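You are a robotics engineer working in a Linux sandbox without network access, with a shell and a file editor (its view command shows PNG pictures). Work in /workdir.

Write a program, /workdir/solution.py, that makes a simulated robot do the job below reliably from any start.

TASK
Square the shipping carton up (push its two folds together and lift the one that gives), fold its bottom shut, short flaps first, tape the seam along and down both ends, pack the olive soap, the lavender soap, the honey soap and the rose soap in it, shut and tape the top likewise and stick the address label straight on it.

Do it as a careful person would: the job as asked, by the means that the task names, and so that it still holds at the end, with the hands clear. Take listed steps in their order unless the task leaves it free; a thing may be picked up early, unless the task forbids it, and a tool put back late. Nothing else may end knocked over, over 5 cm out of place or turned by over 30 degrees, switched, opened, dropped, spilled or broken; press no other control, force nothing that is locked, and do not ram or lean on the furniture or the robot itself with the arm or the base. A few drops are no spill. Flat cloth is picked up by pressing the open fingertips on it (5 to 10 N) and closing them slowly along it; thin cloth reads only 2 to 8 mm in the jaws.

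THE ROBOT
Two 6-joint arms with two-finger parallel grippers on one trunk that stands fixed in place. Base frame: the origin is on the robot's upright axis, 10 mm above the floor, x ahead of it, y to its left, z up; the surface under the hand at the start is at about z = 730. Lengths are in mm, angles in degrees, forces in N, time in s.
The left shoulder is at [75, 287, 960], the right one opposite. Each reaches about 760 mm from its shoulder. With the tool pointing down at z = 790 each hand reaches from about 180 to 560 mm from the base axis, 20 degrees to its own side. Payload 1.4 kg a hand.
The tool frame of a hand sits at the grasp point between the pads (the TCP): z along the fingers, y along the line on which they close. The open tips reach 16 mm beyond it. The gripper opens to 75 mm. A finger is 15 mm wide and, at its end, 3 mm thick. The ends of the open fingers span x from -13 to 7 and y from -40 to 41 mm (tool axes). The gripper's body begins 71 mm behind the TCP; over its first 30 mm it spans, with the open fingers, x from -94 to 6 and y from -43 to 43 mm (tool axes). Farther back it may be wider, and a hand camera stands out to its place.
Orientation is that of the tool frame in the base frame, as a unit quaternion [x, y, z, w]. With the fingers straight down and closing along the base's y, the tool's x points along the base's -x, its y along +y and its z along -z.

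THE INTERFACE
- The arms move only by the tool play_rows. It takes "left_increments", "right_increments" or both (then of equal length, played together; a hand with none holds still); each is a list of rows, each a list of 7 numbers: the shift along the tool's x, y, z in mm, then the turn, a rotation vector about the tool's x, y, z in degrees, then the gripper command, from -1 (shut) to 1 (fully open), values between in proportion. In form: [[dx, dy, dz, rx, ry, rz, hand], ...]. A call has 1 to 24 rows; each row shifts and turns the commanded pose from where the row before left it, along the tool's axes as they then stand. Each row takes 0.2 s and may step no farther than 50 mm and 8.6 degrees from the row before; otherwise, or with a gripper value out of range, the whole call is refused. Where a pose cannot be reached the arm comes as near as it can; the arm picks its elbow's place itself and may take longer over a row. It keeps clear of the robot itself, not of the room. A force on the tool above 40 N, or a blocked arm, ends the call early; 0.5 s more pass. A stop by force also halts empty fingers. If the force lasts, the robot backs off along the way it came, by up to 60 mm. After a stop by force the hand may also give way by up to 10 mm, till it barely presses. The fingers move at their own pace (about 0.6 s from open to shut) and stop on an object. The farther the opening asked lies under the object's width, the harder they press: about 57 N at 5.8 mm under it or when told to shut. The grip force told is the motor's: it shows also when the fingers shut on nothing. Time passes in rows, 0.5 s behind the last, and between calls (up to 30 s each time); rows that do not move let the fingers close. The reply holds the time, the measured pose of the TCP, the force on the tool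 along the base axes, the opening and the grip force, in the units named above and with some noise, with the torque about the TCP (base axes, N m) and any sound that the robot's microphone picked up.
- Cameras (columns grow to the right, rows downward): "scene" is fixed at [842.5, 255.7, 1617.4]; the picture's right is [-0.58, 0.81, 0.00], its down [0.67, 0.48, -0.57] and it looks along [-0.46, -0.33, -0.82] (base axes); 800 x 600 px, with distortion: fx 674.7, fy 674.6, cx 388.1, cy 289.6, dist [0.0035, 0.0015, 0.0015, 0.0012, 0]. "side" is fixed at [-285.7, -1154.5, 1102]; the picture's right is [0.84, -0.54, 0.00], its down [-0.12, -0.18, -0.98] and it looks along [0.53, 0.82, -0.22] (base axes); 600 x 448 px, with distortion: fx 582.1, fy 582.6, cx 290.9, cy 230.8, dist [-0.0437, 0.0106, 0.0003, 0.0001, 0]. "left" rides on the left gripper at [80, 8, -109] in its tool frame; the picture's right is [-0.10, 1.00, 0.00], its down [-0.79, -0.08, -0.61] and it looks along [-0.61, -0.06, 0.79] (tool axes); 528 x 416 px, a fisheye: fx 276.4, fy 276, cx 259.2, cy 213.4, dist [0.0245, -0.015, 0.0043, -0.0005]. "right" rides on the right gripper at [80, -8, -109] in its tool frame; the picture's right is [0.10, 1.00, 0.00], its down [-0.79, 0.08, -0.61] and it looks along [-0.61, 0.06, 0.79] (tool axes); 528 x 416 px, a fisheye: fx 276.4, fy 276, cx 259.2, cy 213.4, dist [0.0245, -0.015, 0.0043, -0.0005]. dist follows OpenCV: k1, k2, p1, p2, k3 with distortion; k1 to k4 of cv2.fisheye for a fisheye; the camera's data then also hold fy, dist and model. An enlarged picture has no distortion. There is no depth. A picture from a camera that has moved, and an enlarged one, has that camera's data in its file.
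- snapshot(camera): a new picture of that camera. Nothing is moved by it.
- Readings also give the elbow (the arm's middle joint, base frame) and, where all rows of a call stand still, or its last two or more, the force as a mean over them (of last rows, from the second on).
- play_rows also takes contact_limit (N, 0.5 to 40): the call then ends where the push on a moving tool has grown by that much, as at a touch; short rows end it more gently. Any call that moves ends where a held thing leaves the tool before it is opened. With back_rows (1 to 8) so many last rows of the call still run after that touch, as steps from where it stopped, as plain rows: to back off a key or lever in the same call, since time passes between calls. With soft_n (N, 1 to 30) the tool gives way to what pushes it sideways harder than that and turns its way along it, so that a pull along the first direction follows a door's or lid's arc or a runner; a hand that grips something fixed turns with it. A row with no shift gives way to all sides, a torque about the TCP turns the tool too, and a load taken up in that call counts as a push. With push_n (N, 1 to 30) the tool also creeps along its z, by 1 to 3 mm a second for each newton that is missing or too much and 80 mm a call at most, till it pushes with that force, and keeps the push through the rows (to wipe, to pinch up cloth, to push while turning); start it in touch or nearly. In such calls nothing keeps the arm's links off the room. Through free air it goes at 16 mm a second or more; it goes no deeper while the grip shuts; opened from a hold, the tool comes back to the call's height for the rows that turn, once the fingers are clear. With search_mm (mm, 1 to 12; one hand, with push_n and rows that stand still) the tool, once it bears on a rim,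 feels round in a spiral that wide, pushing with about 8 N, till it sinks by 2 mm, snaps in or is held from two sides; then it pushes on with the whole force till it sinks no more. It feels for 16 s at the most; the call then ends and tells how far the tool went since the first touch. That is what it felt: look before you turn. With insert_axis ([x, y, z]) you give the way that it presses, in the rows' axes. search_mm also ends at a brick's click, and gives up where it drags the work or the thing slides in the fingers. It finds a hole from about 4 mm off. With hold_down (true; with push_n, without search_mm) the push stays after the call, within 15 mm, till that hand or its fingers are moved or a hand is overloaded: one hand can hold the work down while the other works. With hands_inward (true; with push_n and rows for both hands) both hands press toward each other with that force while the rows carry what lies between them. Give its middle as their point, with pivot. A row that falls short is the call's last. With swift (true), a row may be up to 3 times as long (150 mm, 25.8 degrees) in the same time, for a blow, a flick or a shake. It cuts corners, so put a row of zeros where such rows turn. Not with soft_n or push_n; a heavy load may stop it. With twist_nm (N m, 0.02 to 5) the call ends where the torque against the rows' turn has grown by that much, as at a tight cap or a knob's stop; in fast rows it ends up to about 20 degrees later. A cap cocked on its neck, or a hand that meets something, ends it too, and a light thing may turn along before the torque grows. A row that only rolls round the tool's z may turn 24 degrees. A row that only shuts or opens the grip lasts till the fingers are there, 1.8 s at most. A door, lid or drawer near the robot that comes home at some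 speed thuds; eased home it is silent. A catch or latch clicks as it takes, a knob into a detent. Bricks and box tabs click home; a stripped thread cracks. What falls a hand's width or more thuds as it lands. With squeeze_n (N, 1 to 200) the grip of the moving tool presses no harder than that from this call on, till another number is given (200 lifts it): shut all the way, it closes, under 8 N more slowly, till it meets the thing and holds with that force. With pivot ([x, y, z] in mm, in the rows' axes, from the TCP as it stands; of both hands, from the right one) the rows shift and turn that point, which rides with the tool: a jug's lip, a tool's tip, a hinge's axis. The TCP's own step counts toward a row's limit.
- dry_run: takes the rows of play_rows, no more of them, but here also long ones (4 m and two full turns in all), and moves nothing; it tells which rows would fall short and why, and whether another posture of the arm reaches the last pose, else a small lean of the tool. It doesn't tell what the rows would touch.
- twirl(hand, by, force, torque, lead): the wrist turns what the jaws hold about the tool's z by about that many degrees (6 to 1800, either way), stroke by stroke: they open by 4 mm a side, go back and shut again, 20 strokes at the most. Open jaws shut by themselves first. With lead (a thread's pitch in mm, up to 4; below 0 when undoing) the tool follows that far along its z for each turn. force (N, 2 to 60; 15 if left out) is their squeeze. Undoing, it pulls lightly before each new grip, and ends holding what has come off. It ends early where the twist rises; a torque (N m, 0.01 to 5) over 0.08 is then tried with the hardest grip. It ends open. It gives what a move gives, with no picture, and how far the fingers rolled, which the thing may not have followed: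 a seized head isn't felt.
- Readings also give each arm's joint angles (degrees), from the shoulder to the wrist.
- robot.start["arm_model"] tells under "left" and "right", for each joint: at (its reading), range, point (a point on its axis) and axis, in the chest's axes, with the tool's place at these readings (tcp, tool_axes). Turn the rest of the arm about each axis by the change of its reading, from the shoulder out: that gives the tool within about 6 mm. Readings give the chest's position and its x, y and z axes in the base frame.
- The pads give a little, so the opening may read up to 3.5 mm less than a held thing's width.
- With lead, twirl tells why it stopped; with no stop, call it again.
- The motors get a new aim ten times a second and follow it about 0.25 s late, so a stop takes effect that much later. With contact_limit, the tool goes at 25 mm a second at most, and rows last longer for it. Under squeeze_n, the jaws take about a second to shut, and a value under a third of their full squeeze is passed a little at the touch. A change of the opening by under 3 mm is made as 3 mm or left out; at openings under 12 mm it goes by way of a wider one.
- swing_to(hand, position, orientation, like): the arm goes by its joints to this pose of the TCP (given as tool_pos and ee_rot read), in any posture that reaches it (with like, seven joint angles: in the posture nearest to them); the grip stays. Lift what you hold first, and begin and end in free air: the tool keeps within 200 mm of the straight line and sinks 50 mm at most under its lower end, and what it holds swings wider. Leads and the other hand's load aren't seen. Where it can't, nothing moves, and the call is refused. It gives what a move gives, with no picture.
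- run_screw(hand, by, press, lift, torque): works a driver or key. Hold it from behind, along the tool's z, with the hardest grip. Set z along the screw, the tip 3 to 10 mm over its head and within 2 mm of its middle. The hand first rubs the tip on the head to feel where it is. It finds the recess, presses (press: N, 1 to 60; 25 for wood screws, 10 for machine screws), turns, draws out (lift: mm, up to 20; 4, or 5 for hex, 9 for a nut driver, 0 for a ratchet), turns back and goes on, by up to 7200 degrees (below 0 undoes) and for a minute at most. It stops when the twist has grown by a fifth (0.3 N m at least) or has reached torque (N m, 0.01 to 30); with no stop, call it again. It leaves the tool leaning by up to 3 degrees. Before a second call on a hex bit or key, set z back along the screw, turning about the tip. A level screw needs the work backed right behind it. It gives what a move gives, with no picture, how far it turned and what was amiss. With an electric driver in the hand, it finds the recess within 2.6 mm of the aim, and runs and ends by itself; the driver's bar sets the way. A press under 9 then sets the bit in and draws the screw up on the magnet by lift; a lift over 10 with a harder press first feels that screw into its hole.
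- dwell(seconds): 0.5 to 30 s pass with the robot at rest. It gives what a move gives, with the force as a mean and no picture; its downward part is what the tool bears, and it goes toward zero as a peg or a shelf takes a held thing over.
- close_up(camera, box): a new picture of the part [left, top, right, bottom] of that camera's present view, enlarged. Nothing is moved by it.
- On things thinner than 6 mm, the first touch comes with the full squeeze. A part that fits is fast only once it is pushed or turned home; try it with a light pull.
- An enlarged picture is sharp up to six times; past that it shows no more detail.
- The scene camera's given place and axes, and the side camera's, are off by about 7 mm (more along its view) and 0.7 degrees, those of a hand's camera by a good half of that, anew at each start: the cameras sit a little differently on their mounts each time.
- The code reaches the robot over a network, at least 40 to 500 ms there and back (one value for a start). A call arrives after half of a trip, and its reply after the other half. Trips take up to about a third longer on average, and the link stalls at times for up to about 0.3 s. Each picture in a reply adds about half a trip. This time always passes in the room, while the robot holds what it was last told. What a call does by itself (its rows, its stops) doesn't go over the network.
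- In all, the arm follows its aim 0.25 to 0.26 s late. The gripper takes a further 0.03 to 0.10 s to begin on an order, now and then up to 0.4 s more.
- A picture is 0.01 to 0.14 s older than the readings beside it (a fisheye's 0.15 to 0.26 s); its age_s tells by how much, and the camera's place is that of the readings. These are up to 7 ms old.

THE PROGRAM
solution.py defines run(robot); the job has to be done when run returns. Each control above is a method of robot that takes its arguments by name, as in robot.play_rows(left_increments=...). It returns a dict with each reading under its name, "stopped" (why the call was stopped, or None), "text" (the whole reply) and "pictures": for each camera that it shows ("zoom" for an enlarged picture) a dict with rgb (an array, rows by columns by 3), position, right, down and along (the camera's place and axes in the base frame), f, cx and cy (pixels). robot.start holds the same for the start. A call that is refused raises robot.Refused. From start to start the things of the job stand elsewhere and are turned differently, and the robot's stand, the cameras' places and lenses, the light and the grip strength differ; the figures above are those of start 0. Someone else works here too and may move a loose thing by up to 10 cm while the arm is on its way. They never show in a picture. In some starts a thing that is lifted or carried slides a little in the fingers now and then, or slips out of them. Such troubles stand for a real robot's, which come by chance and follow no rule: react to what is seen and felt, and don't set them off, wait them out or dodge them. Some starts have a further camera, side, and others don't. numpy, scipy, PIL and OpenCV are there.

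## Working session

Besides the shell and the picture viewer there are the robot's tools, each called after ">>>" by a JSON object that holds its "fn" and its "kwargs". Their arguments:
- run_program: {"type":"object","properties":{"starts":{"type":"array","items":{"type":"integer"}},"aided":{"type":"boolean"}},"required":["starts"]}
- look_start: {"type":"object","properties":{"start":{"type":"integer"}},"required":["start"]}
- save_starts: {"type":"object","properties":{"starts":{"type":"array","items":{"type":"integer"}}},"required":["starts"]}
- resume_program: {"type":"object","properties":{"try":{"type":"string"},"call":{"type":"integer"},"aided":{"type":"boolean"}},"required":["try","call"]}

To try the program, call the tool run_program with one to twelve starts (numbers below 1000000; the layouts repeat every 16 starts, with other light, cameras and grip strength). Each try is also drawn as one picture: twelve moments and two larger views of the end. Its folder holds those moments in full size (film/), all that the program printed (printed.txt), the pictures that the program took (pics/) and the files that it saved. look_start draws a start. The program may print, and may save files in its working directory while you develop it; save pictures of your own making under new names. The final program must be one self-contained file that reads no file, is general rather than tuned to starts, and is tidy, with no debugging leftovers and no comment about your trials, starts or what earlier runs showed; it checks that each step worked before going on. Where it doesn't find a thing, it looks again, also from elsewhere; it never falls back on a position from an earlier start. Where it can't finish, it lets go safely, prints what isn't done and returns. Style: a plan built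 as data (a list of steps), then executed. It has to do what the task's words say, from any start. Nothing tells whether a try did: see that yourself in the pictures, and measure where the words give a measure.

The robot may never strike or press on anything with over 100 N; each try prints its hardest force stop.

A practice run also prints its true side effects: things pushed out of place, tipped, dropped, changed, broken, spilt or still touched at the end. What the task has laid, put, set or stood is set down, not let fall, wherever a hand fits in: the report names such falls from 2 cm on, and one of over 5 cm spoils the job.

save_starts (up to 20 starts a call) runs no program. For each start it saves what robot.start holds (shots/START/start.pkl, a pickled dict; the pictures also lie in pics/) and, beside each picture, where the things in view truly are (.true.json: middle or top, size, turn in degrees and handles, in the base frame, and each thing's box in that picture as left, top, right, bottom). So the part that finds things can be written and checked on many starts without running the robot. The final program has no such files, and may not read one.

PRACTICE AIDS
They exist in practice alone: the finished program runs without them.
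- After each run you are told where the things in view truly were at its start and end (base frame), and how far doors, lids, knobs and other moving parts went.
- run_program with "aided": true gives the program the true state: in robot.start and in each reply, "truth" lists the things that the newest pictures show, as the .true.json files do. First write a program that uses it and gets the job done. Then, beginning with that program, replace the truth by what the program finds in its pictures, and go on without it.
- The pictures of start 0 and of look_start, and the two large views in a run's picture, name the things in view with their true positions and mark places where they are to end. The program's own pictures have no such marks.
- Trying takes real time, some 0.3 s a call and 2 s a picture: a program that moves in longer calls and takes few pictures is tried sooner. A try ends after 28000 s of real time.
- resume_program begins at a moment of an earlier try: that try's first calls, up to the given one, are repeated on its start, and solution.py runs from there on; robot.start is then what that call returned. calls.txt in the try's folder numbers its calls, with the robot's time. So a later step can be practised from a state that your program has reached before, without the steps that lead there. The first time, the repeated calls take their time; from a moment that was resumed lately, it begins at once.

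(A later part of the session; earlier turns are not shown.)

View /workdir/dev/m.png

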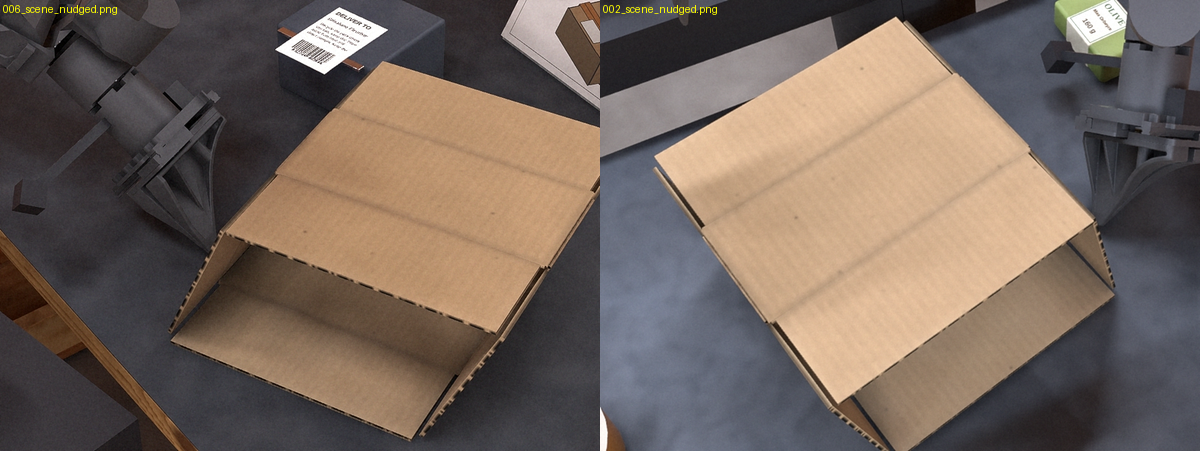

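>>> {"fn": "run_program", "kwargs": {"starts": [192,193,194,195,196,197,198,199,200,201,202,204], "aided": true}}

```text
start 192: the program ran to its end; ended at 1207 s after 645 calls; force stops 0; side effects: none; picture: runs/104_start192/film.png
truly, at the start (base frame, mm): shipping carton middle [339.0, -184.0, 740.0], turned -44.0 degrees; olive soap middle [295.0, 46.0, 754.0], turned -157.0 degrees; shipping carton inside top [312.0, -213.0, 816.0], turned -44.0 degrees; lavender soap middle [471.0, 208.0, 754.0], turned -164.0 degrees; honey soap middle [444.0, 40.0, 754.0], turned -55.0 degrees; rose soap middle [320.0, 248.0, 754.0], turned 90.0 degrees; address label middle [560.0, 27.0, 813.0], turned -119.0 degrees; shipping carton left wall middle [314.0, -160.0, 746.0], turned to 2.0 degrees (shut 90.0, open 0.0); shipping carton left top flap middle [369.0, -102.0, 746.0], turned to 0.0 degrees (shut 90.0, open 0.0); shipping carton left bottom flap middle [258.0, -217.0, 746.0], turned to 0.0 degrees (shut 90.0, open 0.0); shipping carton front top flap middle [397.0, -124.0, 740.0], turned to 0.0 degrees (shut 90.0, open 0.0); shipping carton front bottom flap middle [281.0, -245.0, 740.0], turned to 0.0 degrees (shut 90.0, open 0.0); shipping carton back wall middle [447.0, -289.0, 749.0], turned to 178.0 degrees (shut 90.0, open 0.0); shipping carton back top flap middle [505.0, -228.0, 749.0], turned to 0.0 degrees (shut 90.0, open 0.0); shipping carton back bottom flap middle [389.0, -349.0, 749.0], turned to 0.0 degrees (shut 90.0, open 0.0); shipping carton right wall middle [472.0, -313.0, 742.0], turned to 2.0 degrees (shut 90.0, open 0.0)
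truly, at the end (base frame, mm): shipping carton middle [487.0, -151.0, 785.0], turned -53.0 degrees; olive soap middle [471.0, -231.0, 761.0], turned -52.0 degrees; shipping carton inside top [426.0, -198.0, 746.0], turned -53.0 degrees; lavender soap middle [413.0, -144.0, 761.0], turned -54.0 degrees; honey soap middle [475.0, -231.0, 794.0], turned -53.0 degrees; rose soap middle [404.0, -151.0, 794.0], turned -52.0 degrees; address label middle [380.0, -199.0, 833.0], turned -142.0 degrees; shipping carton back top flap middle [398.0, -224.0, 831.0], turned to 90.2 degrees (shut 90.0, open 0.0); shipping carton back wall middle [367.0, -247.0, 785.0], turned to 91.6 degrees (shut 90.0, open 0.0); shipping carton right top flap middle [471.0, -258.0, 827.0], turned to 89.9 degrees (shut 90.0, open 0.0); shipping carton left top flap middle [383.0, -140.0, 827.0], turned to 89.9 degrees (shut 90.0, open 0.0); shipping carton front top flap middle [457.0, -174.0, 831.0], turned to 90.2 degrees (shut 90.0, open 0.0); shipping carton right wall middle [495.0, -288.0, 785.0], turned to 88.4 degrees (shut 90.0, open 0.0); shipping carton left wall middle [359.0, -110.0, 785.0], turned to 88.4 degrees (shut 90.0, open 0.0); shipping carton back bottom flap middle [398.0, -224.0, 740.0], turned to 90.0 degrees (shut 90.0, open 0.0); shipping carton right bottom flap middle [471.0, -258.0, 743.0], turned to 89.7 degrees (shut 90.0, open 0.0)
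truly, parts that move: shipping carton left wall turns from 90 (shut) to 0 (open) degrees: 2 at the start, 2 to 135 on the way, 88.4 at the end; shipping carton left top flap turns from 90 (shut) to 0 (open) degrees: 0 at the start, 0 to 101 on the way, 89.9 at the end; shipping carton left bottom flap turns from 90 (shut) to 0 (open) degrees: 0 at the start, 0 to 121.7 on the way, 89.7 at the end; shipping carton front top flap turns from 90 (shut) to 0 (open) degrees: 0 at the start, -2 to 90.3 on the way, 90.2 at the end; shipping carton front bottom flap turns from 90 (shut) to 0 (open) degrees: 0 at the start, -1.8 to 90.3 on the way, 90 at the end; shipping carton back wall turns from 90 (shut) to 0 (open) degrees: 178 at the start, 45 to 178 on the way, 91.6 at the end; shipping carton back top flap turns from 90 (shut) to 0 (open) degrees: 0 at the start, -1.9 to 90.3 on the way, 90.2 at the end; shipping carton back bottom flap turns from 90 (shut) to 0 (open) degrees: 0 at the start, -6.5 to 90.3 on the way, 90 at the end

start 193: the program ran to its end; ended at 1399 s after 801 calls; force stops 0; side effects: none; picture: runs/104_start193/film.png
truly, at the start (base frame, mm): shipping carton middle [369.0, -261.0, 735.0], turned -77.0 degrees; olive soap middle [380.0, -52.0, 749.0], turned -85.0 degrees; shipping carton inside top [331.0, -270.0, 811.0], turned -77.0 degrees; lavender soap middle [382.0, 39.0, 749.0], turned -7.0 degrees; honey soap middle [490.0, -16.0, 749.0], turned -8.0 degrees; rose soap middle [453.0, 138.0, 749.0], turned -119.0 degrees; address label middle [627.0, -72.0, 808.0], turned -121.0 degrees; shipping carton left wall middle [361.0, -227.0, 741.0], turned to 2.0 degrees (shut 90.0, open 0.0); shipping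 carton left bottom flap middle [283.0, -245.0, 741.0], turned to 0.0 degrees (shut 90.0, open 0.0); shipping carton left top flap middle [439.0, -208.0, 741.0], turned to 0.0 degrees (shut 90.0, open 0.0); shipping carton front bottom flap middle [288.0, -280.0, 735.0], turned to 0.0 degrees (shut 90.0, open 0.0); shipping carton front top flap middle [451.0, -242.0, 735.0], turned to 0.0 degrees (shut 90.0, open 0.0); shipping carton back wall middle [404.0, -407.0, 744.0], turned to 178.0 degrees (shut 90.0, open 0.0); shipping carton back bottom flap middle [322.0, -426.0, 744.0], turned to 0.0 degrees (shut 90.0, open 0.0); shipping carton back top flap middle [485.0, -387.0, 744.0], turned to 0.0 degrees (shut 90.0, open 0.0); shipping carton right wall middle [412.0, -441.0, 737.0], turned to 2.0 degrees (shut 90.0, open 0.0)
truly, at the end (base frame, mm): shipping carton middle [486.0, -180.0, 780.0], turned -56.0 degrees; olive soap middle [466.0, -257.0, 756.0], turned -55.0 degrees; shipping carton inside top [423.0, -224.0, 741.0], turned -56.0 degrees; lavender soap middle [403.0, -178.0, 756.0], turned 126.0 degrees; honey soap middle [464.0, -267.0, 789.0], turned -56.0 degrees; rose soap middle [399.0, -176.0, 789.0], turned -54.0 degrees; address label middle [379.0, -221.0, 828.0], turned -146.0 degrees; shipping carton back top flap middle [395.0, -251.0, 826.0], turned to 90.2 degrees (shut 90.0, open 0.0); shipping carton back wall middle [363.0, -272.0, 780.0], turned to 92.6 degrees (shut 90.0, open 0.0); shipping carton left top flap middle [385.0, -165.0, 822.0], turned to 89.9 degrees (shut 90.0, open 0.0); shipping carton right top flap middle [465.0, -288.0, 822.0], turned to 89.9 degrees (shut 90.0, open 0.0); shipping carton front top flap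 middle [455.0, -202.0, 826.0], turned to 90.2 degrees (shut 90.0, open 0.0); shipping carton left wall middle [362.0, -134.0, 780.0], turned to 87.4 degrees (shut 90.0, open 0.0); shipping carton back bottom flap middle [395.0, -251.0, 735.0], turned to 90.0 degrees (shut 90.0, open 0.0); shipping carton right wall middle [488.0, -319.0, 780.0], turned to 87.4 degrees (shut 90.0, open 0.0); shipping carton left bottom flap middle [385.0, -165.0, 738.0], turned to 89.7 degrees (shut 90.0, open 0.0)
truly, parts that move: shipping carton left wall turns from 90 (shut) to 0 (open) degrees: 2 at the start, 2 to 135 on the way, 87.4 at the end; shipping carton left bottom flap turns from 90 (shut) to 0 (open) degrees: 0 at the start, 0 to 118.1 on the way, 89.7 at the end; shipping carton left top flap turns from 90 (shut) to 0 (open) degrees: 0 at the start, 0 to 101 on the way, 89.9 at the end; shipping carton front bottom flap turns from 90 (shut) to 0 (open) degrees: 0 at the start, -2 to 90.3 on the way, 90 at the end; shipping carton front top flap turns from 90 (shut) to 0 (open) degrees: 0 at the start, -1.5 to 90.3 on the way, 90.2 at the end; shipping carton back wall turns from 90 (shut) to 0 (open) degrees: 178 at the start, 45 to 178 on the way, 92.6 at the end; shipping carton back bottom flap turns from 90 (shut) to 0 (open) degrees: 0 at the start, -4.9 to 90.3 on the way, 90 at the end; shipping carton back top flap turns from 90 (shut) to 0 (open) degrees: 0 at the start, -1.9 to 90.3 on the way, 90.2 at the end
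Could not move the soaps out of the way: stopped in row 3 (left hand): the held thing left the tool; the commanded pose is now the measured one
Could not move the soaps out of the way: stopped in row 3 (left hand): the held thing left the tool; the commanded pose is now the measured one

start 194: the program ran to its end; ended at 849 s after 507 calls; force stops 0; side effects: none; picture: runs/104_start194/film.png
truly, at the start (base frame, mm): olive soap middle [378.0, 62.0, 753.0], turned 11.0 degrees; shipping carton inside top [456.0, -119.0, 815.0], turned -82.0 degrees; lavender soap middle [336.0, 229.0, 753.0], turned -124.0 degrees; honey soap middle [502.0, 80.0, 753.0], turned 4.0 degrees; rose soap middle [489.0, 169.0, 753.0], turned 10.0 degrees; address label middle [604.0, 130.0, 811.0], turned -82.0 degrees; shipping carton left bottom flap middle [411.0, -90.0, 745.0], turned to 0.0 degrees (shut 90.0, open 0.0); shipping carton front bottom flap middle [412.0, -125.0, 738.0], turned to 0.0 degrees (shut 90.0, open 0.0); shipping carton left wall middle [490.0, -78.0, 745.0], turned to 2.0 degrees (shut 90.0, open 0.0); shipping carton back bottom flap middle [434.0, -274.0, 747.0], turned to 0.0 degrees (shut 90.0, open 0.0); shipping carton right bottom flap middle [443.0, -308.0, 741.0], turned to -0.0 degrees (shut 90.0, open 0.0); shipping carton back wall middle [517.0, -261.0, 747.0], turned to 178.0 degrees (shut 90.0, open 0.0); shipping carton left top flap middle [569.0, -67.0, 745.0], turned to 0.0 degrees (shut 90.0, open 0.0); shipping carton front top flap middle [578.0, -101.0, 738.0], turned to 0.0 degrees (shut 90.0, open 0.0); shipping carton right wall middle [522.0, -296.0, 741.0], turned to 2.0 degrees (shut 90.0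, open 0.0); label feeder middle [641.0, 136.0, 774.0], turned -82.0 degrees
truly, at the end (base frame, mm): shipping carton middle [526.0, -147.0, 892.0], turned -76.0 degrees; olive soap middle [332.0, 355.0, 753.0], turned 32.0 degrees; shipping carton inside top [564.0, -137.0, 815.0], turned -76.0 degrees; lavender soap middle [336.0, 229.0, 753.0], turned -124.0 degrees; honey soap middle [455.0, 278.0, 753.0], turned 52.0 degrees; rose soap middle [552.0, 378.0, 753.0], turned 72.0 degrees; address label middle [604.0, 130.0, 811.0], turned -82.0 degrees; shipping carton front top flap middle [445.0, -167.0, 891.0], turned to 0.8 degrees (shut 90.0, open 0.0); shipping carton right top flap middle [476.0, -278.0, 815.0], turned to -0.0 degrees (shut 90.0, open 0.0); shipping carton right wall middle [554.0, -259.0, 815.0], turned to 87.4 degrees (shut 90.0, open 0.0); shipping carton left top flap middle [423.0, -62.0, 815.0], turned to 1.3 degrees (shut 90.0, open 0.0); shipping carton back top flap middle [446.0, -173.0, 739.0], turned to 0.7 degrees (shut 90.0, open 0.0); shipping carton front bottom flap middle [570.0, -136.0, 854.0], turned to 90.3 degrees (shut 90.0, open 0.0); shipping carton right bottom flap middle [585.0, -212.0, 813.0], turned to 90.0 degrees (shut 90.0, open 0.0); shipping carton left wall middle [500.0, -42.0, 815.0], turned to 87.4 degrees (shut 90.0, open 0.0); shipping carton back wall middle [528.0, -153.0, 738.0], turned to 92.6 degrees (shut 90.0, open 0.0)
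truly, parts that move: shipping carton left bottom flap turns from 90 (shut) to 0 (open) degrees: 0 at the start, 0 to 123.5 on the way, 90 at the end; shipping carton front bottom flap turns from 90 (shut) to 0 (open) degrees: 0 at the start, -1.8 to 90.3 on the way, 90.3 at the end; shipping carton left wall turns from 90 (shut) to 0 (open) degrees: 2 at the start, 2 to 135 on the way, 87.4 at the end; shipping carton back bottom flap turns from 90 (shut) to 0 (open) degrees: 0 at the start, -4.5 to 90.3 on the way, 90.3 at the end; shipping carton right bottom flap turns from 90 (shut) to 0 (open) degrees: -0 at the start, -0 to 127.5 on the way, 90 at the end; shipping carton back wall turns from 90 (shut) to 0 (open) degrees: 178 at the start, 45 to 178 on the way, 92.6 at the end; shipping carton left top flap turns from 90 (shut) to 0 (open) degrees: 0 at the start, 0 to 3.7 on the way, 1.3 at the end; shipping carton front top flap turns from 90 (shut) to 0 (open) degrees: 0 at the start, -1 to 1.5 on the way, 0.8 at the end
Could not roll the carton onto its side: the carton is not to be made out
Could not roll the carton onto its side: the carton is not to be made out
Could not roll the carton onto its side: the carton is not to be made out
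Could not roll the carton onto its side: the carton is not to be made out
Could not roll the carton onto its side: the carton is not to be made out
Could not roll the carton onto its side: the carton is not to be made out
Could not roll the carton onto its side: the carton is not to be made out
Could not roll the carton onto its side: the carton is not to be made out

start 195: the program ran to its end; ended at 1560 s after 809 calls; force stops 0; side effects: none; picture: runs/104_start195/film.png
truly, at the start (base frame, mm): olive soap middle [543.0, 121.0, 762.0], turned 179.0 degrees; shipping carton inside top [476.0, -257.0, 824.0], turned -105.0 degrees; lavender soap middle [307.0, -134.0, 762.0], turned -113.0 degrees; honey soap middle [420.0, -49.0, 762.0], turned 175.0 degrees; rose soap middle [399.0, 103.0, 762.0], turned 24.0 degrees; address label middle [560.0, -14.0, 821.0], turned -110.0 degrees; shipping carton front bottom flap middle [434.0, -245.0, 748.0], turned to 0.0 degrees (shut 90.0, open 0.0); shipping carton left bottom flap middle [446.0, -213.0, 754.0], turned to 0.0 degrees (shut 90.0, open 0.0); shipping carton back bottom flap middle [395.0, -390.0, 757.0], turned to 0.0 degrees (shut 90.0, open 0.0); shipping carton right bottom flap middle [389.0, -425.0, 750.0], turned to -0.0 degrees (shut 90.0, open 0.0); shipping carton left wall middle [524.0, -233.0, 754.0], turned to 2.0 degrees (shut 90.0, open 0.0); shipping carton back wall middle [476.0, -412.0, 757.0], turned to 178.0 degrees (shut 90.0, open 0.0); shipping carton right wall middle [466.0, -446.0, 750.0], turned to 2.0 degrees (shut 90.0, open 0.0); shipping carton left top flap middle [601.0, -254.0, 754.0], turned to 0.0 degrees (shut 90.0, open 0.0);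 shipping carton front top flap middle [595.0, -289.0, 748.0], turned to 0.0 degrees (shut 90.0, open 0.0); shipping carton back top flap middle [557.0, -434.0, 757.0], turned to 0.0 degrees (shut 90.0, open 0.0)
truly, at the end (base frame, mm): shipping carton middle [505.0, -135.0, 793.0], turned -53.0 degrees; olive soap middle [490.0, -213.0, 769.0], turned 126.0 degrees; shipping carton inside top [444.0, -181.0, 754.0], turned -53.0 degrees; lavender soap middle [429.0, -136.0, 769.0], turned 129.0 degrees; honey soap middle [493.0, -217.0, 802.0], turned 126.0 degrees; rose soap middle [427.0, -130.0, 802.0], turned -51.0 degrees; address label middle [397.0, -181.0, 841.0], turned -144.0 degrees; shipping carton back top flap middle [417.0, -209.0, 839.0], turned to 90.2 degrees (shut 90.0, open 0.0); shipping carton back wall middle [386.0, -232.0, 793.0], turned to 92.6 degrees (shut 90.0, open 0.0); shipping carton right top flap middle [488.0, -243.0, 835.0], turned to 89.9 degrees (shut 90.0, open 0.0); shipping carton left top flap middle [403.0, -124.0, 835.0], turned to 89.9 degrees (shut 90.0, open 0.0); shipping carton front top flap middle [474.0, -158.0, 839.0], turned to 90.2 degrees (shut 90.0, open 0.0); shipping carton right wall middle [512.0, -273.0, 793.0], turned to 87.4 degrees (shut 90.0, open 0.0); shipping carton back bottom flap middle [417.0, -209.0, 748.0], turned to 90.0 degrees (shut 90.0, open 0.0); shipping carton left wall middle [378.0, -94.0, 793.0], turned to 87.4 degrees (shut 90.0, open 0.0); shipping carton right bottom flap middle [488.0, -243.0, 751.0], turned to 89.7 degrees (shut 90.0, open 0.0)
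truly, parts that move: shipping carton front bottom flap turns from 90 (shut) to 0 (open) degrees: 0 at the start, -1.9 to 90.3 on the way, 90 at the end; shipping carton left bottom flap turns from 90 (shut) to 0 (open) degrees: 0 at the start, 0 to 116.5 on the way, 89.7 at the end; shipping carton back bottom flap turns from 90 (shut) to 0 (open) degrees: 0 at the start, -5.6 to 90.3 on the way, 90 at the end; shipping carton right bottom flap turns from 90 (shut) to 0 (open) degrees: -0 at the start, -0 to 121.1 on the way, 89.7 at the end; shipping carton left wall turns from 90 (shut) to 0 (open) degrees: 2 at the start, 2 to 134.3 on the way, 87.4 at the end; shipping carton back wall turns from 90 (shut) to 0 (open) degrees: 178 at the start, 45.7 to 178 on the way, 92.6 at the end; shipping carton right wall turns from 90 (shut) to 0 (open) degrees: 2 at the start, 2 to 134.3 on the way, 87.4 at the end; shipping carton left top flap turns from 90 (shut) to 0 (open) degrees: 0 at the start, 0 to 101 on the way, 89.9 at the end
Could not pack soap 1 of 4: the olive has been moved
Could not pack soap 3 of 4: stopped in row 3 (left hand): the held thing left the tool; the commanded pose is now the measured one
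Could not pack soap 4 of 4: stopped in row 8 (left hand): the held thing left the tool; the commanded pose is now the measured one
Could not tape the top: stopped in row 6 (right hand): the held thing left the tool; the commanded pose is now the measured one

start 196: the program ran to its end; ended at 1574 s after 783 calls; force stops 0; side effects: none; picture: runs/104_start196/film.png
truly, at the start (base frame, mm): shipping carton middle [359.0, -79.0, 738.0], turned -89.0 degrees; olive soap middle [266.0, 109.0, 752.0], turned 4.0 degrees; shipping carton inside top [320.0, -80.0, 814.0], turned -89.0 degrees; lavender soap middle [244.0, 250.0, 752.0], turned -32.0 degrees; honey soap middle [393.0, 88.0, 752.0], turned 168.0 degrees; rose soap middle [474.0, 269.0, 752.0], turned 86.0 degrees; address label middle [498.0, 149.0, 811.0], turned -89.0 degrees; shipping carton left wall middle [359.0, -44.0, 744.0], turned to 2.0 degrees (shut 90.0, open 0.0); shipping carton left bottom flap middle [279.0, -45.0, 744.0], turned to 0.0 degrees (shut 90.0, open 0.0); shipping carton front bottom flap middle [276.0, -80.0, 738.0], turned to 0.0 degrees (shut 90.0, open 0.0); shipping carton left top flap middle [439.0, -42.0, 744.0], turned to 0.0 degrees (shut 90.0, open 0.0); shipping carton front top flap middle [443.0, -77.0, 738.0], turned to 0.0 degrees (shut 90.0, open 0.0); shipping carton back wall middle [362.0, -229.0, 747.0], turned to 178.0 degrees (shut 90.0, open 0.0); shipping carton back bottom flap middle [279.0, -230.0, 747.0], turned to 0.0 degrees (shut 90.0, open 0.0); shipping carton back top flap middle [446.0, -227.0, 747.0], turned to 0.0 degrees (shut 90.0, open 0.0); shipping carton right wall middle [363.0, -264.0, 740.0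], turned to 2.0 degrees (shut 90.0, open 0.0)
truly, at the end (base frame, mm): shipping carton middle [494.0, -137.0, 783.0], turned -51.0 degrees; olive soap middle [479.0, -213.0, 759.0], turned 129.0 degrees; shipping carton inside top [434.0, -185.0, 744.0], turned -51.0 degrees; lavender soap middle [415.0, -134.0, 759.0], turned -51.0 degrees; honey soap middle [485.0, -221.0, 792.0], turned -51.0 degrees; rose soap middle [410.0, -140.0, 792.0], turned -51.0 degrees; address label middle [446.0, -140.0, 831.0], turned -140.0 degrees; shipping carton back top flap middle [409.0, -215.0, 829.0], turned to 90.2 degrees (shut 90.0, open 0.0); shipping carton back wall middle [379.0, -239.0, 783.0], turned to 92.6 degrees (shut 90.0, open 0.0); shipping carton right top flap middle [482.0, -246.0, 825.0], turned to 89.9 degrees (shut 90.0, open 0.0); shipping carton left top flap middle [391.0, -130.0, 825.0], turned to 89.9 degrees (shut 90.0, open 0.0); shipping carton front top flap middle [464.0, -161.0, 829.0], turned to 90.2 degrees (shut 90.0, open 0.0); shipping carton left wall middle [365.0, -102.0, 783.0], turned to 87.4 degrees (shut 90.0, open 0.0); shipping carton right wall middle [508.0, -274.0, 783.0], turned to 87.4 degrees (shut 90.0, open 0.0); shipping carton back bottom flap middle [409.0, -215.0, 738.0], turned to 90.0 degrees (shut 90.0, open 0.0); shipping carton right bottom flap middle [482.0, -246.0, 741.0], turned to 89.7 degrees (shut 90.0, open 0.0)
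truly, parts that move: shipping carton left wall turns from 90 (shut) to 0 (open) degrees: 2 at the start, 2 to 134 on the way, 87.4 at the end; shipping carton left bottom flap turns from 90 (shut) to 0 (open) degrees: 0 at the start, 0 to 116.8 on the way, 89.7 at the end; shipping carton front bottom flap turns from 90 (shut) to 0 (open) degrees: 0 at the start, -1.8 to 90.3 on the way, 90 at the end; shipping carton left top flap turns from 90 (shut) to 0 (open) degrees: 0 at the start, 0 to 101 on the way, 89.9 at the end; shipping carton front top flap turns from 90 (shut) to 0 (open) degrees: 0 at the start, -1.7 to 90.3 on the way, 90.2 at the end; shipping carton back wall turns from 90 (shut) to 0 (open) degrees: 178 at the start, 46 to 178 on the way, 92.6 at the end; shipping carton back bottom flap turns from 90 (shut) to 0 (open) degrees: 0 at the start, -4 to 90.3 on the way, 90 at the end; shipping carton back top flap turns from 90 (shut) to 0 (open) degrees: 0 at the start, -1.8 to 90.3 on the way, 90.2 at the end
Could not tape the bottom: stopped in row 24 (right hand): the held thing left the tool; the commanded pose is now the measured one

start 197: the program ran to its end; ended at 1345 s after 796 calls; force stops 0; side effects: none; picture: runs/104_start197/film.png
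truly, at the start (base frame, mm): shipping carton middle [401.0, -272.0, 737.0], turned -91.0 degrees; olive soap middle [611.0, -16.0, 752.0], turned 19.0 degrees; shipping carton inside top [361.0, -271.0, 814.0], turned -91.0 degrees; lavender soap middle [478.0, 59.0, 752.0], turned -28.0 degrees; honey soap middle [386.0, 126.0, 752.0], turned -104.0 degrees; rose soap middle [430.0, -64.0, 752.0], turned -99.0 degrees; address label middle [609.0, -186.0, 810.0], turned -88.0 degrees; shipping carton left bottom flap middle [322.0, -235.0, 744.0], turned to 0.0 degrees (shut 90.0, open 0.0); shipping carton front bottom flap middle [317.0, -270.0, 737.0], turned to 0.0 degrees (shut 90.0, open 0.0); shipping carton left wall middle [402.0, -237.0, 744.0], turned to 2.0 degrees (shut 90.0, open 0.0); shipping carton left top flap middle [482.0, -239.0, 744.0], turned to 0.0 degrees (shut 90.0, open 0.0); shipping carton front top flap middle [485.0, -274.0, 737.0], turned to 0.0 degrees (shut 90.0, open 0.0); shipping carton back bottom flap middle [314.0, -420.0, 746.0], turned to 0.0 degrees (shut 90.0, open 0.0); shipping carton back wall middle [397.0, -422.0, 746.0], turned to 178.0 degrees (shut 90.0, open 0.0); shipping carton right bottom flap middle [317.0, -455.0, 740.0], turned to -0.0 degrees (shut 90.0, open 0.0); shipping carton right wall middle [397.0, -457.0, 740.0], turned to 2.0 degrees (shut 90.0, open 0.0)
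truly, at the end (base frame, mm): shipping carton middle [497.0, -80.0, 783.0], turned -129.0 degrees; olive soap middle [417.0, -84.0, 759.0], turned -129.0 degrees; shipping carton inside top [438.0, -31.0, 743.0], turned -129.0 degrees; lavender soap middle [478.0, 3.0, 759.0], turned 51.0 degrees; honey soap middle [416.0, -84.0, 792.0], turned -128.0 degrees; rose soap middle [667.0, 222.0, 752.0], turned -32.0 degrees; address label middle [609.0, -186.0, 810.0], turned -88.0 degrees; shipping carton right top flap middle [365.0, -120.0, 863.0], turned to 0.0 degrees (shut 90.0, open 0.0); shipping carton back top flap middle [375.0, 13.0, 867.0], turned to 0.3 degrees (shut 90.0, open 0.0); shipping carton right wall middle [365.0, -120.0, 783.0], turned to 87.4 degrees (shut 90.0, open 0.0); shipping carton front top flap middle [497.0, -80.0, 867.0], turned to -0.1 degrees (shut 90.0, open 0.0); shipping carton left top flap middle [507.0, 54.0, 863.0], turned to -0.8 degrees (shut 90.0, open 0.0); shipping carton back wall middle [374.0, 13.0, 783.0], turned to 92.6 degrees (shut 90.0, open 0.0); shipping carton right bottom flap middle [388.0, -89.0, 741.0], turned to 89.9 degrees (shut 90.0, open 0.0); shipping carton left wall middle [507.0, 53.0, 783.0], turned to 87.4 degrees (shut 90.0, open 0.0); shipping carton back bottom flap middle [404.0, -11.0, 737.0], turned to 90.2 degrees (shut 90.0, open 0.0)
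truly, parts that move: shipping carton left bottom flap turns from 90 (shut) to 0 (open) degrees: 0 at the start, 0 to 125.5 on the way, 89.9 at the end; shipping carton front bottom flap turns from 90 (shut) to 0 (open) degrees: 0 at the start, -1.8 to 90.3 on the way, 90.2 at the end; shipping carton left wall turns from 90 (shut) to 0 (open) degrees: 2 at the start, 2 to 134.4 on the way, 87.4 at the end; shipping carton left top flap turns from 90 (shut) to 0 (open) degrees: 0 at the start, -0.9 to 3.8 on the way, -0.8 at the end; shipping carton front top flap turns from 90 (shut) to 0 (open) degrees: 0 at the start, -0.9 to 1.1 on the way, -0.1 at the end; shipping carton back bottom flap turns from 90 (shut) to 0 (open) degrees: 0 at the start, -7 to 90.3 on the way, 90.2 at the end; shipping carton back wall turns from 90 (shut) to 0 (open) degrees: 178 at the start, 45.6 to 178 on the way, 92.6 at the end; shipping carton right bottom flap turns from 90 (shut) to 0 (open) degrees: -0 at the start, -0.8 to 123.7 on the way, 89.9 at the end
Could not move the soaps out of the way: the lavender soap is not in the fingers
Could not move the soaps out of the way: stopped in row 7 (left hand): the held thing left the tool; the commanded pose is now the measured one
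Could not stand the carton bottom up: the carton does not stay square
Could not stand the carton bottom up: the left hand has no clear way to the fold
Could not tape the bottom: stopped in row 9 (right hand): the held thing left the tool; the commanded pose is now the measured one
Could not pack soap 4 of 4: the rose soap is not in the fingers
Could not pack soap 4 of 4: no hand can move the rose
Could not pack soap 4 of 4: no hand can move the rose
Could not pack soap 4 of 4: no hand can move the rose
Could not pack soap 4 of 4: no hand can move the rose
Could not pack soap 4 of 4: no hand can move the rose
Could not pack soap 4 of 4: no hand can move the rose
Could not pack soap 4 of 4: no hand can move the rose

start 198: the program ran to its end; ended at 1322 s after 743 calls; force stops 0; side effects: none; picture: runs/104_start198/film.png
truly, at the start (base frame, mm): shipping carton middle [485.0, -192.0, 747.0], turned -54.0 degrees; olive soap middle [400.0, 18.0, 762.0], turned 35.0 degrees; shipping carton inside top [453.0, -216.0, 824.0], turned -54.0 degrees; lavender soap middle [531.0, 22.0, 762.0], turned -22.0 degrees; honey soap middle [545.0, 196.0, 762.0], turned -164.0 degrees; rose soap middle [573.0, 100.0, 762.0], turned -12.0 degrees; address label middle [650.0, -15.0, 820.0], turned -88.0 degrees; shipping carton left bottom flap middle [400.0, -211.0, 754.0], turned to 0.0 degrees (shut 90.0, open 0.0); shipping carton left wall middle [464.0, -164.0, 754.0], turned to 2.0 degrees (shut 90.0, open 0.0); shipping carton front bottom flap middle [418.0, -242.0, 747.0], turned to 0.0 degrees (shut 90.0, open 0.0); shipping carton left top flap middle [529.0, -117.0, 754.0], turned to 0.0 degrees (shut 90.0, open 0.0); shipping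 carton front top flap middle [553.0, -143.0, 747.0], turned to 0.0 degrees (shut 90.0, open 0.0); shipping carton back bottom flap middle [506.0, -363.0, 756.0], turned to 0.0 degrees (shut 90.0, open 0.0); shipping carton back wall middle [574.0, -313.0, 756.0], turned to 178.0 degrees (shut 90.0, open 0.0); shipping carton right bottom flap middle [530.0, -389.0, 750.0], turned to -0.0 degrees (shut 90.0, open 0.0); shipping carton back top flap middle [641.0, -264.0, 756.0], turned to 0.0 degrees (shut 90.0, open 0.0)
truly, at the end (base frame, mm): shipping carton middle [530.0, -144.0, 793.0], turned -53.0 degrees; olive soap middle [510.0, -223.0, 769.0], turned -54.0 degrees; shipping carton inside top [469.0, -190.0, 753.0], turned -53.0 degrees; lavender soap middle [443.0, -142.0, 769.0], turned 128.0 degrees; honey soap middle [509.0, -237.0, 802.0], turned 129.0 degrees; rose soap middle [441.0, -156.0, 802.0], turned 129.0 degrees; address label middle [416.0, -192.0, 840.0], turned -143.0 degrees; shipping carton back top flap middle [438.0, -213.0, 838.0], turned to 90.2 degrees (shut 90.0, open 0.0); shipping carton back wall middle [407.0, -236.0, 793.0], turned to 90.1 degrees (shut 90.0, open 0.0); shipping carton left top flap middle [424.0, -131.0, 835.0], turned to 89.9 degrees (shut 90.0, open 0.0); shipping carton right top flap middle [513.0, -249.0, 835.0], turned to 89.9 degrees (shut 90.0, open 0.0); shipping carton front top flap middle [500.0, -167.0, 838.0], turned to 90.2 degrees (shut 90.0, open 0.0); shipping carton back bottom flap middle [438.0, -213.0, 747.0], turned to 90.0 degrees (shut 90.0, open 0.0); shipping carton left wall middle [401.0, -101.0, 793.0], turned to 89.9 degrees (shut 90.0, open 0.0); shipping carton right wall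 middle [536.0, -279.0, 793.0], turned to 89.9 degrees (shut 90.0, open 0.0); shipping carton left bottom flap middle [424.0, -131.0, 751.0], turned to 89.7 degrees (shut 90.0, open 0.0)
truly, parts that move: shipping carton left bottom flap turns from 90 (shut) to 0 (open) degrees: 0 at the start, 0 to 125.7 on the way, 89.7 at the end; shipping carton left wall turns from 90 (shut) to 0 (open) degrees: 2 at the start, 2 to 135 on the way, 89.9 at the end; shipping carton front bottom flap turns from 90 (shut) to 0 (open) degrees: 0 at the start, -1.9 to 90.3 on the way, 90 at the end; shipping carton left top flap turns from 90 (shut) to 0 (open) degrees: 0 at the start, 0 to 101.1 on the way, 89.9 at the end; shipping carton front top flap turns from 90 (shut) to 0 (open) degrees: 0 at the start, -1.1 to 90.3 on the way, 90.2 at the end; shipping carton back bottom flap turns from 90 (shut) to 0 (open) degrees: 0 at the start, -3.6 to 90.3 on the way, 90 at the end; shipping carton back wall turns from 90 (shut) to 0 (open) degrees: 178 at the start, 45 to 178 on the way, 90.1 at the end; shipping carton right bottom flap turns from 90 (shut) to 0 (open) degrees: -0 at the start, -0.5 to 133.4 on the way, 89.7 at the end

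start 199: the program ran to its end; ended at 1393 s after 886 calls; force stops 0; side effects: none; picture: runs/104_start199/film.png
truly, at the start (base frame, mm): shipping carton middle [412.0, -76.0, 748.0], turned -89.0 degrees; olive soap middle [323.0, 152.0, 763.0], turned 177.0 degrees; shipping carton inside top [372.0, -76.0, 825.0], turned -89.0 degrees; lavender soap middle [348.0, 287.0, 763.0], turned -26.0 degrees; honey soap middle [444.0, 115.0, 763.0], turned -3.0 degrees; rose soap middle [493.0, 283.0, 763.0], turned -161.0 degrees; address label middle [551.0, 151.0, 821.0], turned -89.0 degrees; shipping carton left bottom flap middle [331.0, -42.0, 755.0], turned to 0.0 degrees (shut 90.0, open 0.0); shipping carton front bottom flap middle [328.0, -77.0, 748.0], turned to 0.0 degrees (shut 90.0, open 0.0); shipping carton left wall middle [411.0, -41.0, 755.0], turned to 2.0 degrees (shut 90.0, open 0.0); shipping carton back bottom flap middle [330.0, -227.0, 757.0], turned to 0.0 degrees (shut 90.0, open 0.0); shipping carton right bottom flap middle [335.0, -262.0, 751.0], turned to -0.0 degrees (shut 90.0, open 0.0); shipping carton back wall middle [414.0, -226.0, 757.0], turned to 178.0 degrees (shut 90.0, open 0.0); shipping carton left top flap middle [491.0, -39.0, 755.0], turned to 0.0 degrees (shut 90.0, open 0.0); shipping carton front top flap middle [496.0, -74.0, 748.0], turned to 0.0 degrees (shut 90.0, open 0.0); shipping carton right wall middle [415.0, -261.0, 751.0], turned to 2.0 degrees (shut 90.0, open 0.0)
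truly, at the end (base frame, mm): shipping carton middle [510.0, -129.0, 794.0], turned -53.0 degrees; olive soap middle [494.0, -208.0, 770.0], turned -53.0 degrees; shipping carton inside top [449.0, -175.0, 754.0], turned -53.0 degrees; lavender soap middle [430.0, -124.0, 770.0], turned -52.0 degrees; honey soap middle [492.0, -218.0, 803.0], turned -54.0 degrees; rose soap middle [425.0, -130.0, 803.0], turned 129.0 degrees; address label middle [522.0, 140.0, 790.0], turned -89.0 degrees; shipping carton back top flap middle [421.0, -202.0, 839.0], turned to 90.3 degrees (shut 90.0, open 0.0); shipping carton back wall middle [390.0, -225.0, 794.0], turned to 91.7 degrees (shut 90.0, open 0.0); shipping carton right top flap middle [494.0, -236.0, 836.0], turned to 90.0 degrees (shut 90.0, open 0.0); shipping carton left top flap middle [406.0, -118.0, 836.0], turned to 90.0 degrees (shut 90.0, open 0.0); shipping carton front top flap middle [480.0, -152.0, 839.0], turned to 90.3 degrees (shut 90.0, open 0.0); shipping carton back bottom flap middle [421.0, -202.0, 748.0], turned to 90.0 degrees (shut 90.0, open 0.0); shipping carton right wall middle [518.0, -266.0, 794.0], turned to 88.3 degrees (shut 90.0, open 0.0); shipping carton left wall middle [382.0, -88.0, 794.0], turned to 88.3 degrees (shut 90.0, open 0.0); shipping carton right bottom flap middle [494.0, -236.0, 752.0], turned to 89.7 degrees (shut 90.0, open 0.0)
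truly, parts that move: shipping carton left bottom flap turns from 90 (shut) to 0 (open) degrees: 0 at the start, 0 to 117.4 on the way, 89.7 at the end; shipping carton front bottom flap turns from 90 (shut) to 0 (open) degrees: 0 at the start, -1.8 to 90.3 on the way, 90 at the end; shipping carton left wall turns from 90 (shut) to 0 (open) degrees: 2 at the start, 2 to 135 on the way, 88.3 at the end; shipping carton back bottom flap turns from 90 (shut) to 0 (open) degrees: 0 at the start, -5.9 to 90.3 on the way, 90 at the end; shipping carton right bottom flap turns from 90 (shut) to 0 (open) degrees: -0 at the start, -0 to 129.8 on the way, 89.7 at the end; shipping carton back wall turns from 90 (shut) to 0 (open) degrees: 178 at the start, 45 to 178 on the way, 91.7 at the end; shipping carton left top flap turns from 90 (shut) to 0 (open) degrees: 0 at the start, 0 to 101 on the way, 90 at the end; shipping carton front top flap turns from 90 (shut) to 0 (open) degrees: 0 at the start, -1.5 to 90.3 on the way, 90.3 at the end
Could not pack soap 2 of 4: the lavender has been moved
Could not pack soap 2 of 4: the lavender soap is not in the fingers
Could not stick the label on: the label is not to be seen
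Could not stick the label on: the label is not to be seen
Could not stick the label on: the label is not to be seen
Could not stick the label on: the label is not to be seen
Could not stick the label on: the label is not to be seen
Could not stick the label on: the label is not to be seen
Could not stick the label on: the label is not to be seen
Could not stick the label on: the label is not to be seen

start 200: the program ran to its end; ended at 1404 s after 733 calls; force stops 0; side effects: none; picture: runs/104_start200/film.png
truly, at the start (base frame, mm): shipping carton middle [393.0, -225.0, 737.0], turned -97.0 degrees; olive soap middle [328.0, -25.0, 752.0], turned -4.0 degrees; shipping carton inside top [354.0, -220.0, 814.0], turned -97.0 degrees; lavender soap middle [314.0, 105.0, 752.0], turned 53.0 degrees; honey soap middle [452.0, -41.0, 752.0], turned -11.0 degrees; rose soap middle [459.0, 60.0, 752.0], turned -23.0 degrees; address label middle [564.0, -20.0, 811.0], turned -97.0 degrees; shipping carton left wall middle [397.0, -190.0, 744.0], turned to 2.0 degrees (shut 90.0, open 0.0); shipping carton front bottom flap middle [310.0, -214.0, 737.0], turned to 0.0 degrees (shut 90.0, open 0.0); shipping carton left bottom flap middle [318.0, -180.0, 744.0], turned to 0.0 degrees (shut 90.0, open 0.0); shipping carton back wall middle [374.0, -374.0, 746.0], turned to 178.0 degrees (shut 90.0, open 0.0); shipping carton back bottom flap middle [291.0, -363.0, 746.0], turned to 0.0 degrees (shut 90.0, open 0.0); shipping carton left top flap middle [477.0, -201.0, 744.0], turned to 0.0 degrees (shut 90.0, open 0.0); shipping carton front top flap middle [476.0, -236.0, 737.0], turned to 0.0 degrees (shut 90.0, open 0.0); shipping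 carton back top flap middle [457.0, -384.0, 746.0], turned to 0.0 degrees (shut 90.0, open 0.0); shipping carton right wall middle [369.0, -409.0, 740.0], turned to 2.0 degrees (shut 90.0, open 0.0)
truly, at the end (base frame, mm): shipping carton middle [472.0, -233.0, 783.0], turned -91.0 degrees; olive soap middle [405.0, -286.0, 759.0], turned 90.0 degrees; shipping carton inside top [396.0, -231.0, 743.0], turned -91.0 degrees; lavender soap middle [405.0, -181.0, 759.0], turned -93.0 degrees; honey soap middle [402.0, -292.0, 792.0], turned 89.0 degrees; rose soap middle [411.0, -178.0, 792.0], turned -92.0 degrees; address label middle [350.0, -208.0, 831.0], turned 177.0 degrees; shipping carton back top flap middle [357.0, -230.0, 829.0], turned to 90.2 degrees (shut 90.0, open 0.0); shipping carton right top flap middle [394.0, -305.0, 825.0], turned to 89.9 degrees (shut 90.0, open 0.0); shipping carton front top flap middle [434.0, -232.0, 829.0], turned to 90.2 degrees (shut 90.0, open 0.0); shipping carton back wall middle [319.0, -230.0, 783.0], turned to 90.1 degrees (shut 90.0, open 0.0); shipping carton right wall middle [393.0, -343.0, 783.0], turned to 89.9 degrees (shut 90.0, open 0.0); shipping carton left top flap middle [397.0, -157.0, 825.0], turned to 89.9 degrees (shut 90.0, open 0.0); shipping carton right bottom flap middle [394.0, -305.0, 741.0], turned to 89.7 degrees (shut 90.0, open 0.0); shipping carton back bottom flap middle [357.0, -230.0, 737.0], turned to 90.0 degrees (shut 90.0, open 0.0); shipping carton left wall middle [398.0, -119.0, 783.0], turned to 89.9 degrees (shut 90.0, open 0.0)
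truly, parts that move: shipping carton left wall turns from 90 (shut) to 0 (open) degrees: 2 at the start, 2 to 134.4 on the way, 89.9 at the end; shipping carton front bottom flap turns from 90 (shut) to 0 (open) degrees: 0 at the start, -1.9 to 90.3 on the way, 90 at the end; shipping carton left bottom flap turns from 90 (shut) to 0 (open) degrees: 0 at the start, 0 to 117.8 on the way, 89.7 at the end; shipping carton back wall turns from 90 (shut) to 0 (open) degrees: 178 at the start, 45.6 to 178 on the way, 90.1 at the end; shipping carton back bottom flap turns from 90 (shut) to 0 (open) degrees: 0 at the start, -6.7 to 90.3 on the way, 90 at the end; shipping carton left top flap turns from 90 (shut) to 0 (open) degrees: 0 at the start, 0 to 101 on the way, 89.9 at the end; shipping carton front top flap turns from 90 (shut) to 0 (open) degrees: 0 at the start, -1.4 to 90.3 on the way, 90.2 at the end; shipping carton back top flap turns from 90 (shut) to 0 (open) degrees: 0 at the start, -1.9 to 90.3 on the way, 90.2 at the end

start 201: the program ran to its end; ended at 1245 s after 713 calls; force stops 0; side effects: none; picture: runs/104_start201/film.png
truly, at the start (base frame, mm): shipping carton middle [466.0, 47.0, 743.0], turned -77.0 degrees; olive soap middle [471.0, 233.0, 757.0], turned -67.0 degrees; shipping carton inside top [427.0, 37.0, 819.0], turned -77.0 degrees; lavender soap middle [287.0, 339.0, 757.0], turned -73.0 degrees; honey soap middle [432.0, 400.0, 757.0], turned 10.0 degrees; rose soap middle [332.0, 203.0, 757.0], turned -107.0 degrees; address label middle [553.0, 299.0, 816.0], turned -77.0 degrees; shipping carton left bottom flap middle [380.0, 62.0, 749.0], turned to 0.0 degrees (shut 90.0, open 0.0);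 shipping carton front bottom flap middle [384.0, 27.0, 743.0], turned to 0.0 degrees (shut 90.0, open 0.0); shipping carton left wall middle [458.0, 81.0, 749.0], turned to 2.0 degrees (shut 90.0, open 0.0); shipping carton back bottom flap middle [419.0, -119.0, 752.0], turned to 0.0 degrees (shut 90.0, open 0.0); shipping carton right bottom flap middle [431.0, -152.0, 745.0], turned to -0.0 degrees (shut 90.0, open 0.0); label feeder middle [590.0, 308.0, 778.0], turned -77.0 degrees; shipping carton back wall middle [501.0, -99.0, 752.0], turned to 178.0 degrees (shut 90.0, open 0.0); shipping carton left top flap middle [536.0, 99.0, 749.0], turned to 0.0 degrees (shut 90.0, open 0.0); shipping carton right wall middle [509.0, -134.0, 745.0], turned to 2.0 degrees (shut 90.0, open 0.0)
truly, at the end (base frame, mm): shipping carton middle [548.0, -78.0, 788.0], turned -54.0 degrees; olive soap middle [533.0, -161.0, 764.0], turned 126.0 degrees; shipping carton inside top [486.0, -123.0, 749.0], turned -54.0 degrees; lavender soap middle [461.0, -83.0, 764.0], turned -54.0 degrees; honey soap middle [525.0, -173.0, 797.0], turned 129.0 degrees; rose soap middle [456.0, -85.0, 797.0], turned 128.0 degrees; address label middle [437.0, -125.0, 836.0], turned -144.0 degrees; shipping carton back top flap middle [459.0, -151.0, 834.0], turned to 90.2 degrees (shut 90.0, open 0.0); shipping carton back wall middle [428.0, -174.0, 788.0], turned to 92.6 degrees (shut 90.0, open 0.0); shipping carton right top flap middle [530.0, -186.0, 830.0], turned to 89.9 degrees (shut 90.0, open 0.0); shipping carton left top flap middle [446.0, -65.0, 830.0], turned to 89.9 degrees (shut 90.0, open 0.0); shipping carton front top flap middle [517.0, -100.0, 834.0], turned to 90.2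 degrees (shut 90.0, open 0.0); shipping carton back bottom flap middle [459.0, -151.0, 743.0], turned to 90.0 degrees (shut 90.0, open 0.0); shipping carton right wall middle [554.0, -216.0, 788.0], turned to 87.4 degrees (shut 90.0, open 0.0); shipping carton left wall middle [422.0, -36.0, 788.0], turned to 87.4 degrees (shut 90.0, open 0.0); label feeder middle [590.0, 308.0, 778.0], turned -77.0 degrees
truly, parts that move: shipping carton left bottom flap turns from 90 (shut) to 0 (open) degrees: 0 at the start, 0 to 120.4 on the way, 89.7 at the end; shipping carton front bottom flap turns from 90 (shut) to 0 (open) degrees: 0 at the start, -2 to 90.3 on the way, 90 at the end; shipping carton left wall turns from 90 (shut) to 0 (open) degrees: 2 at the start, 2 to 135 on the way, 87.4 at the end; shipping carton back bottom flap turns from 90 (shut) to 0 (open) degrees: 0 at the start, -4.2 to 90.3 on the way, 90 at the end; shipping carton right bottom flap turns from 90 (shut) to 0 (open) degrees: -0 at the start, -0 to 121.5 on the way, 89.7 at the end; shipping carton back wall turns from 90 (shut) to 0 (open) degrees: 178 at the start, 45 to 178 on the way, 92.6 at the end; shipping carton left top flap turns from 90 (shut) to 0 (open) degrees: 0 at the start, 0 to 101 on the way, 89.9 at the end; shipping carton right wall turns from 90 (shut) to 0 (open) degrees: 2 at the start, 2 to 135 on the way, 87.4 at the end

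start 202: the program ran to its end; ended at 1437 s after 839 calls; force stops 0; side effects: none; picture: runs/104_start202/film.png
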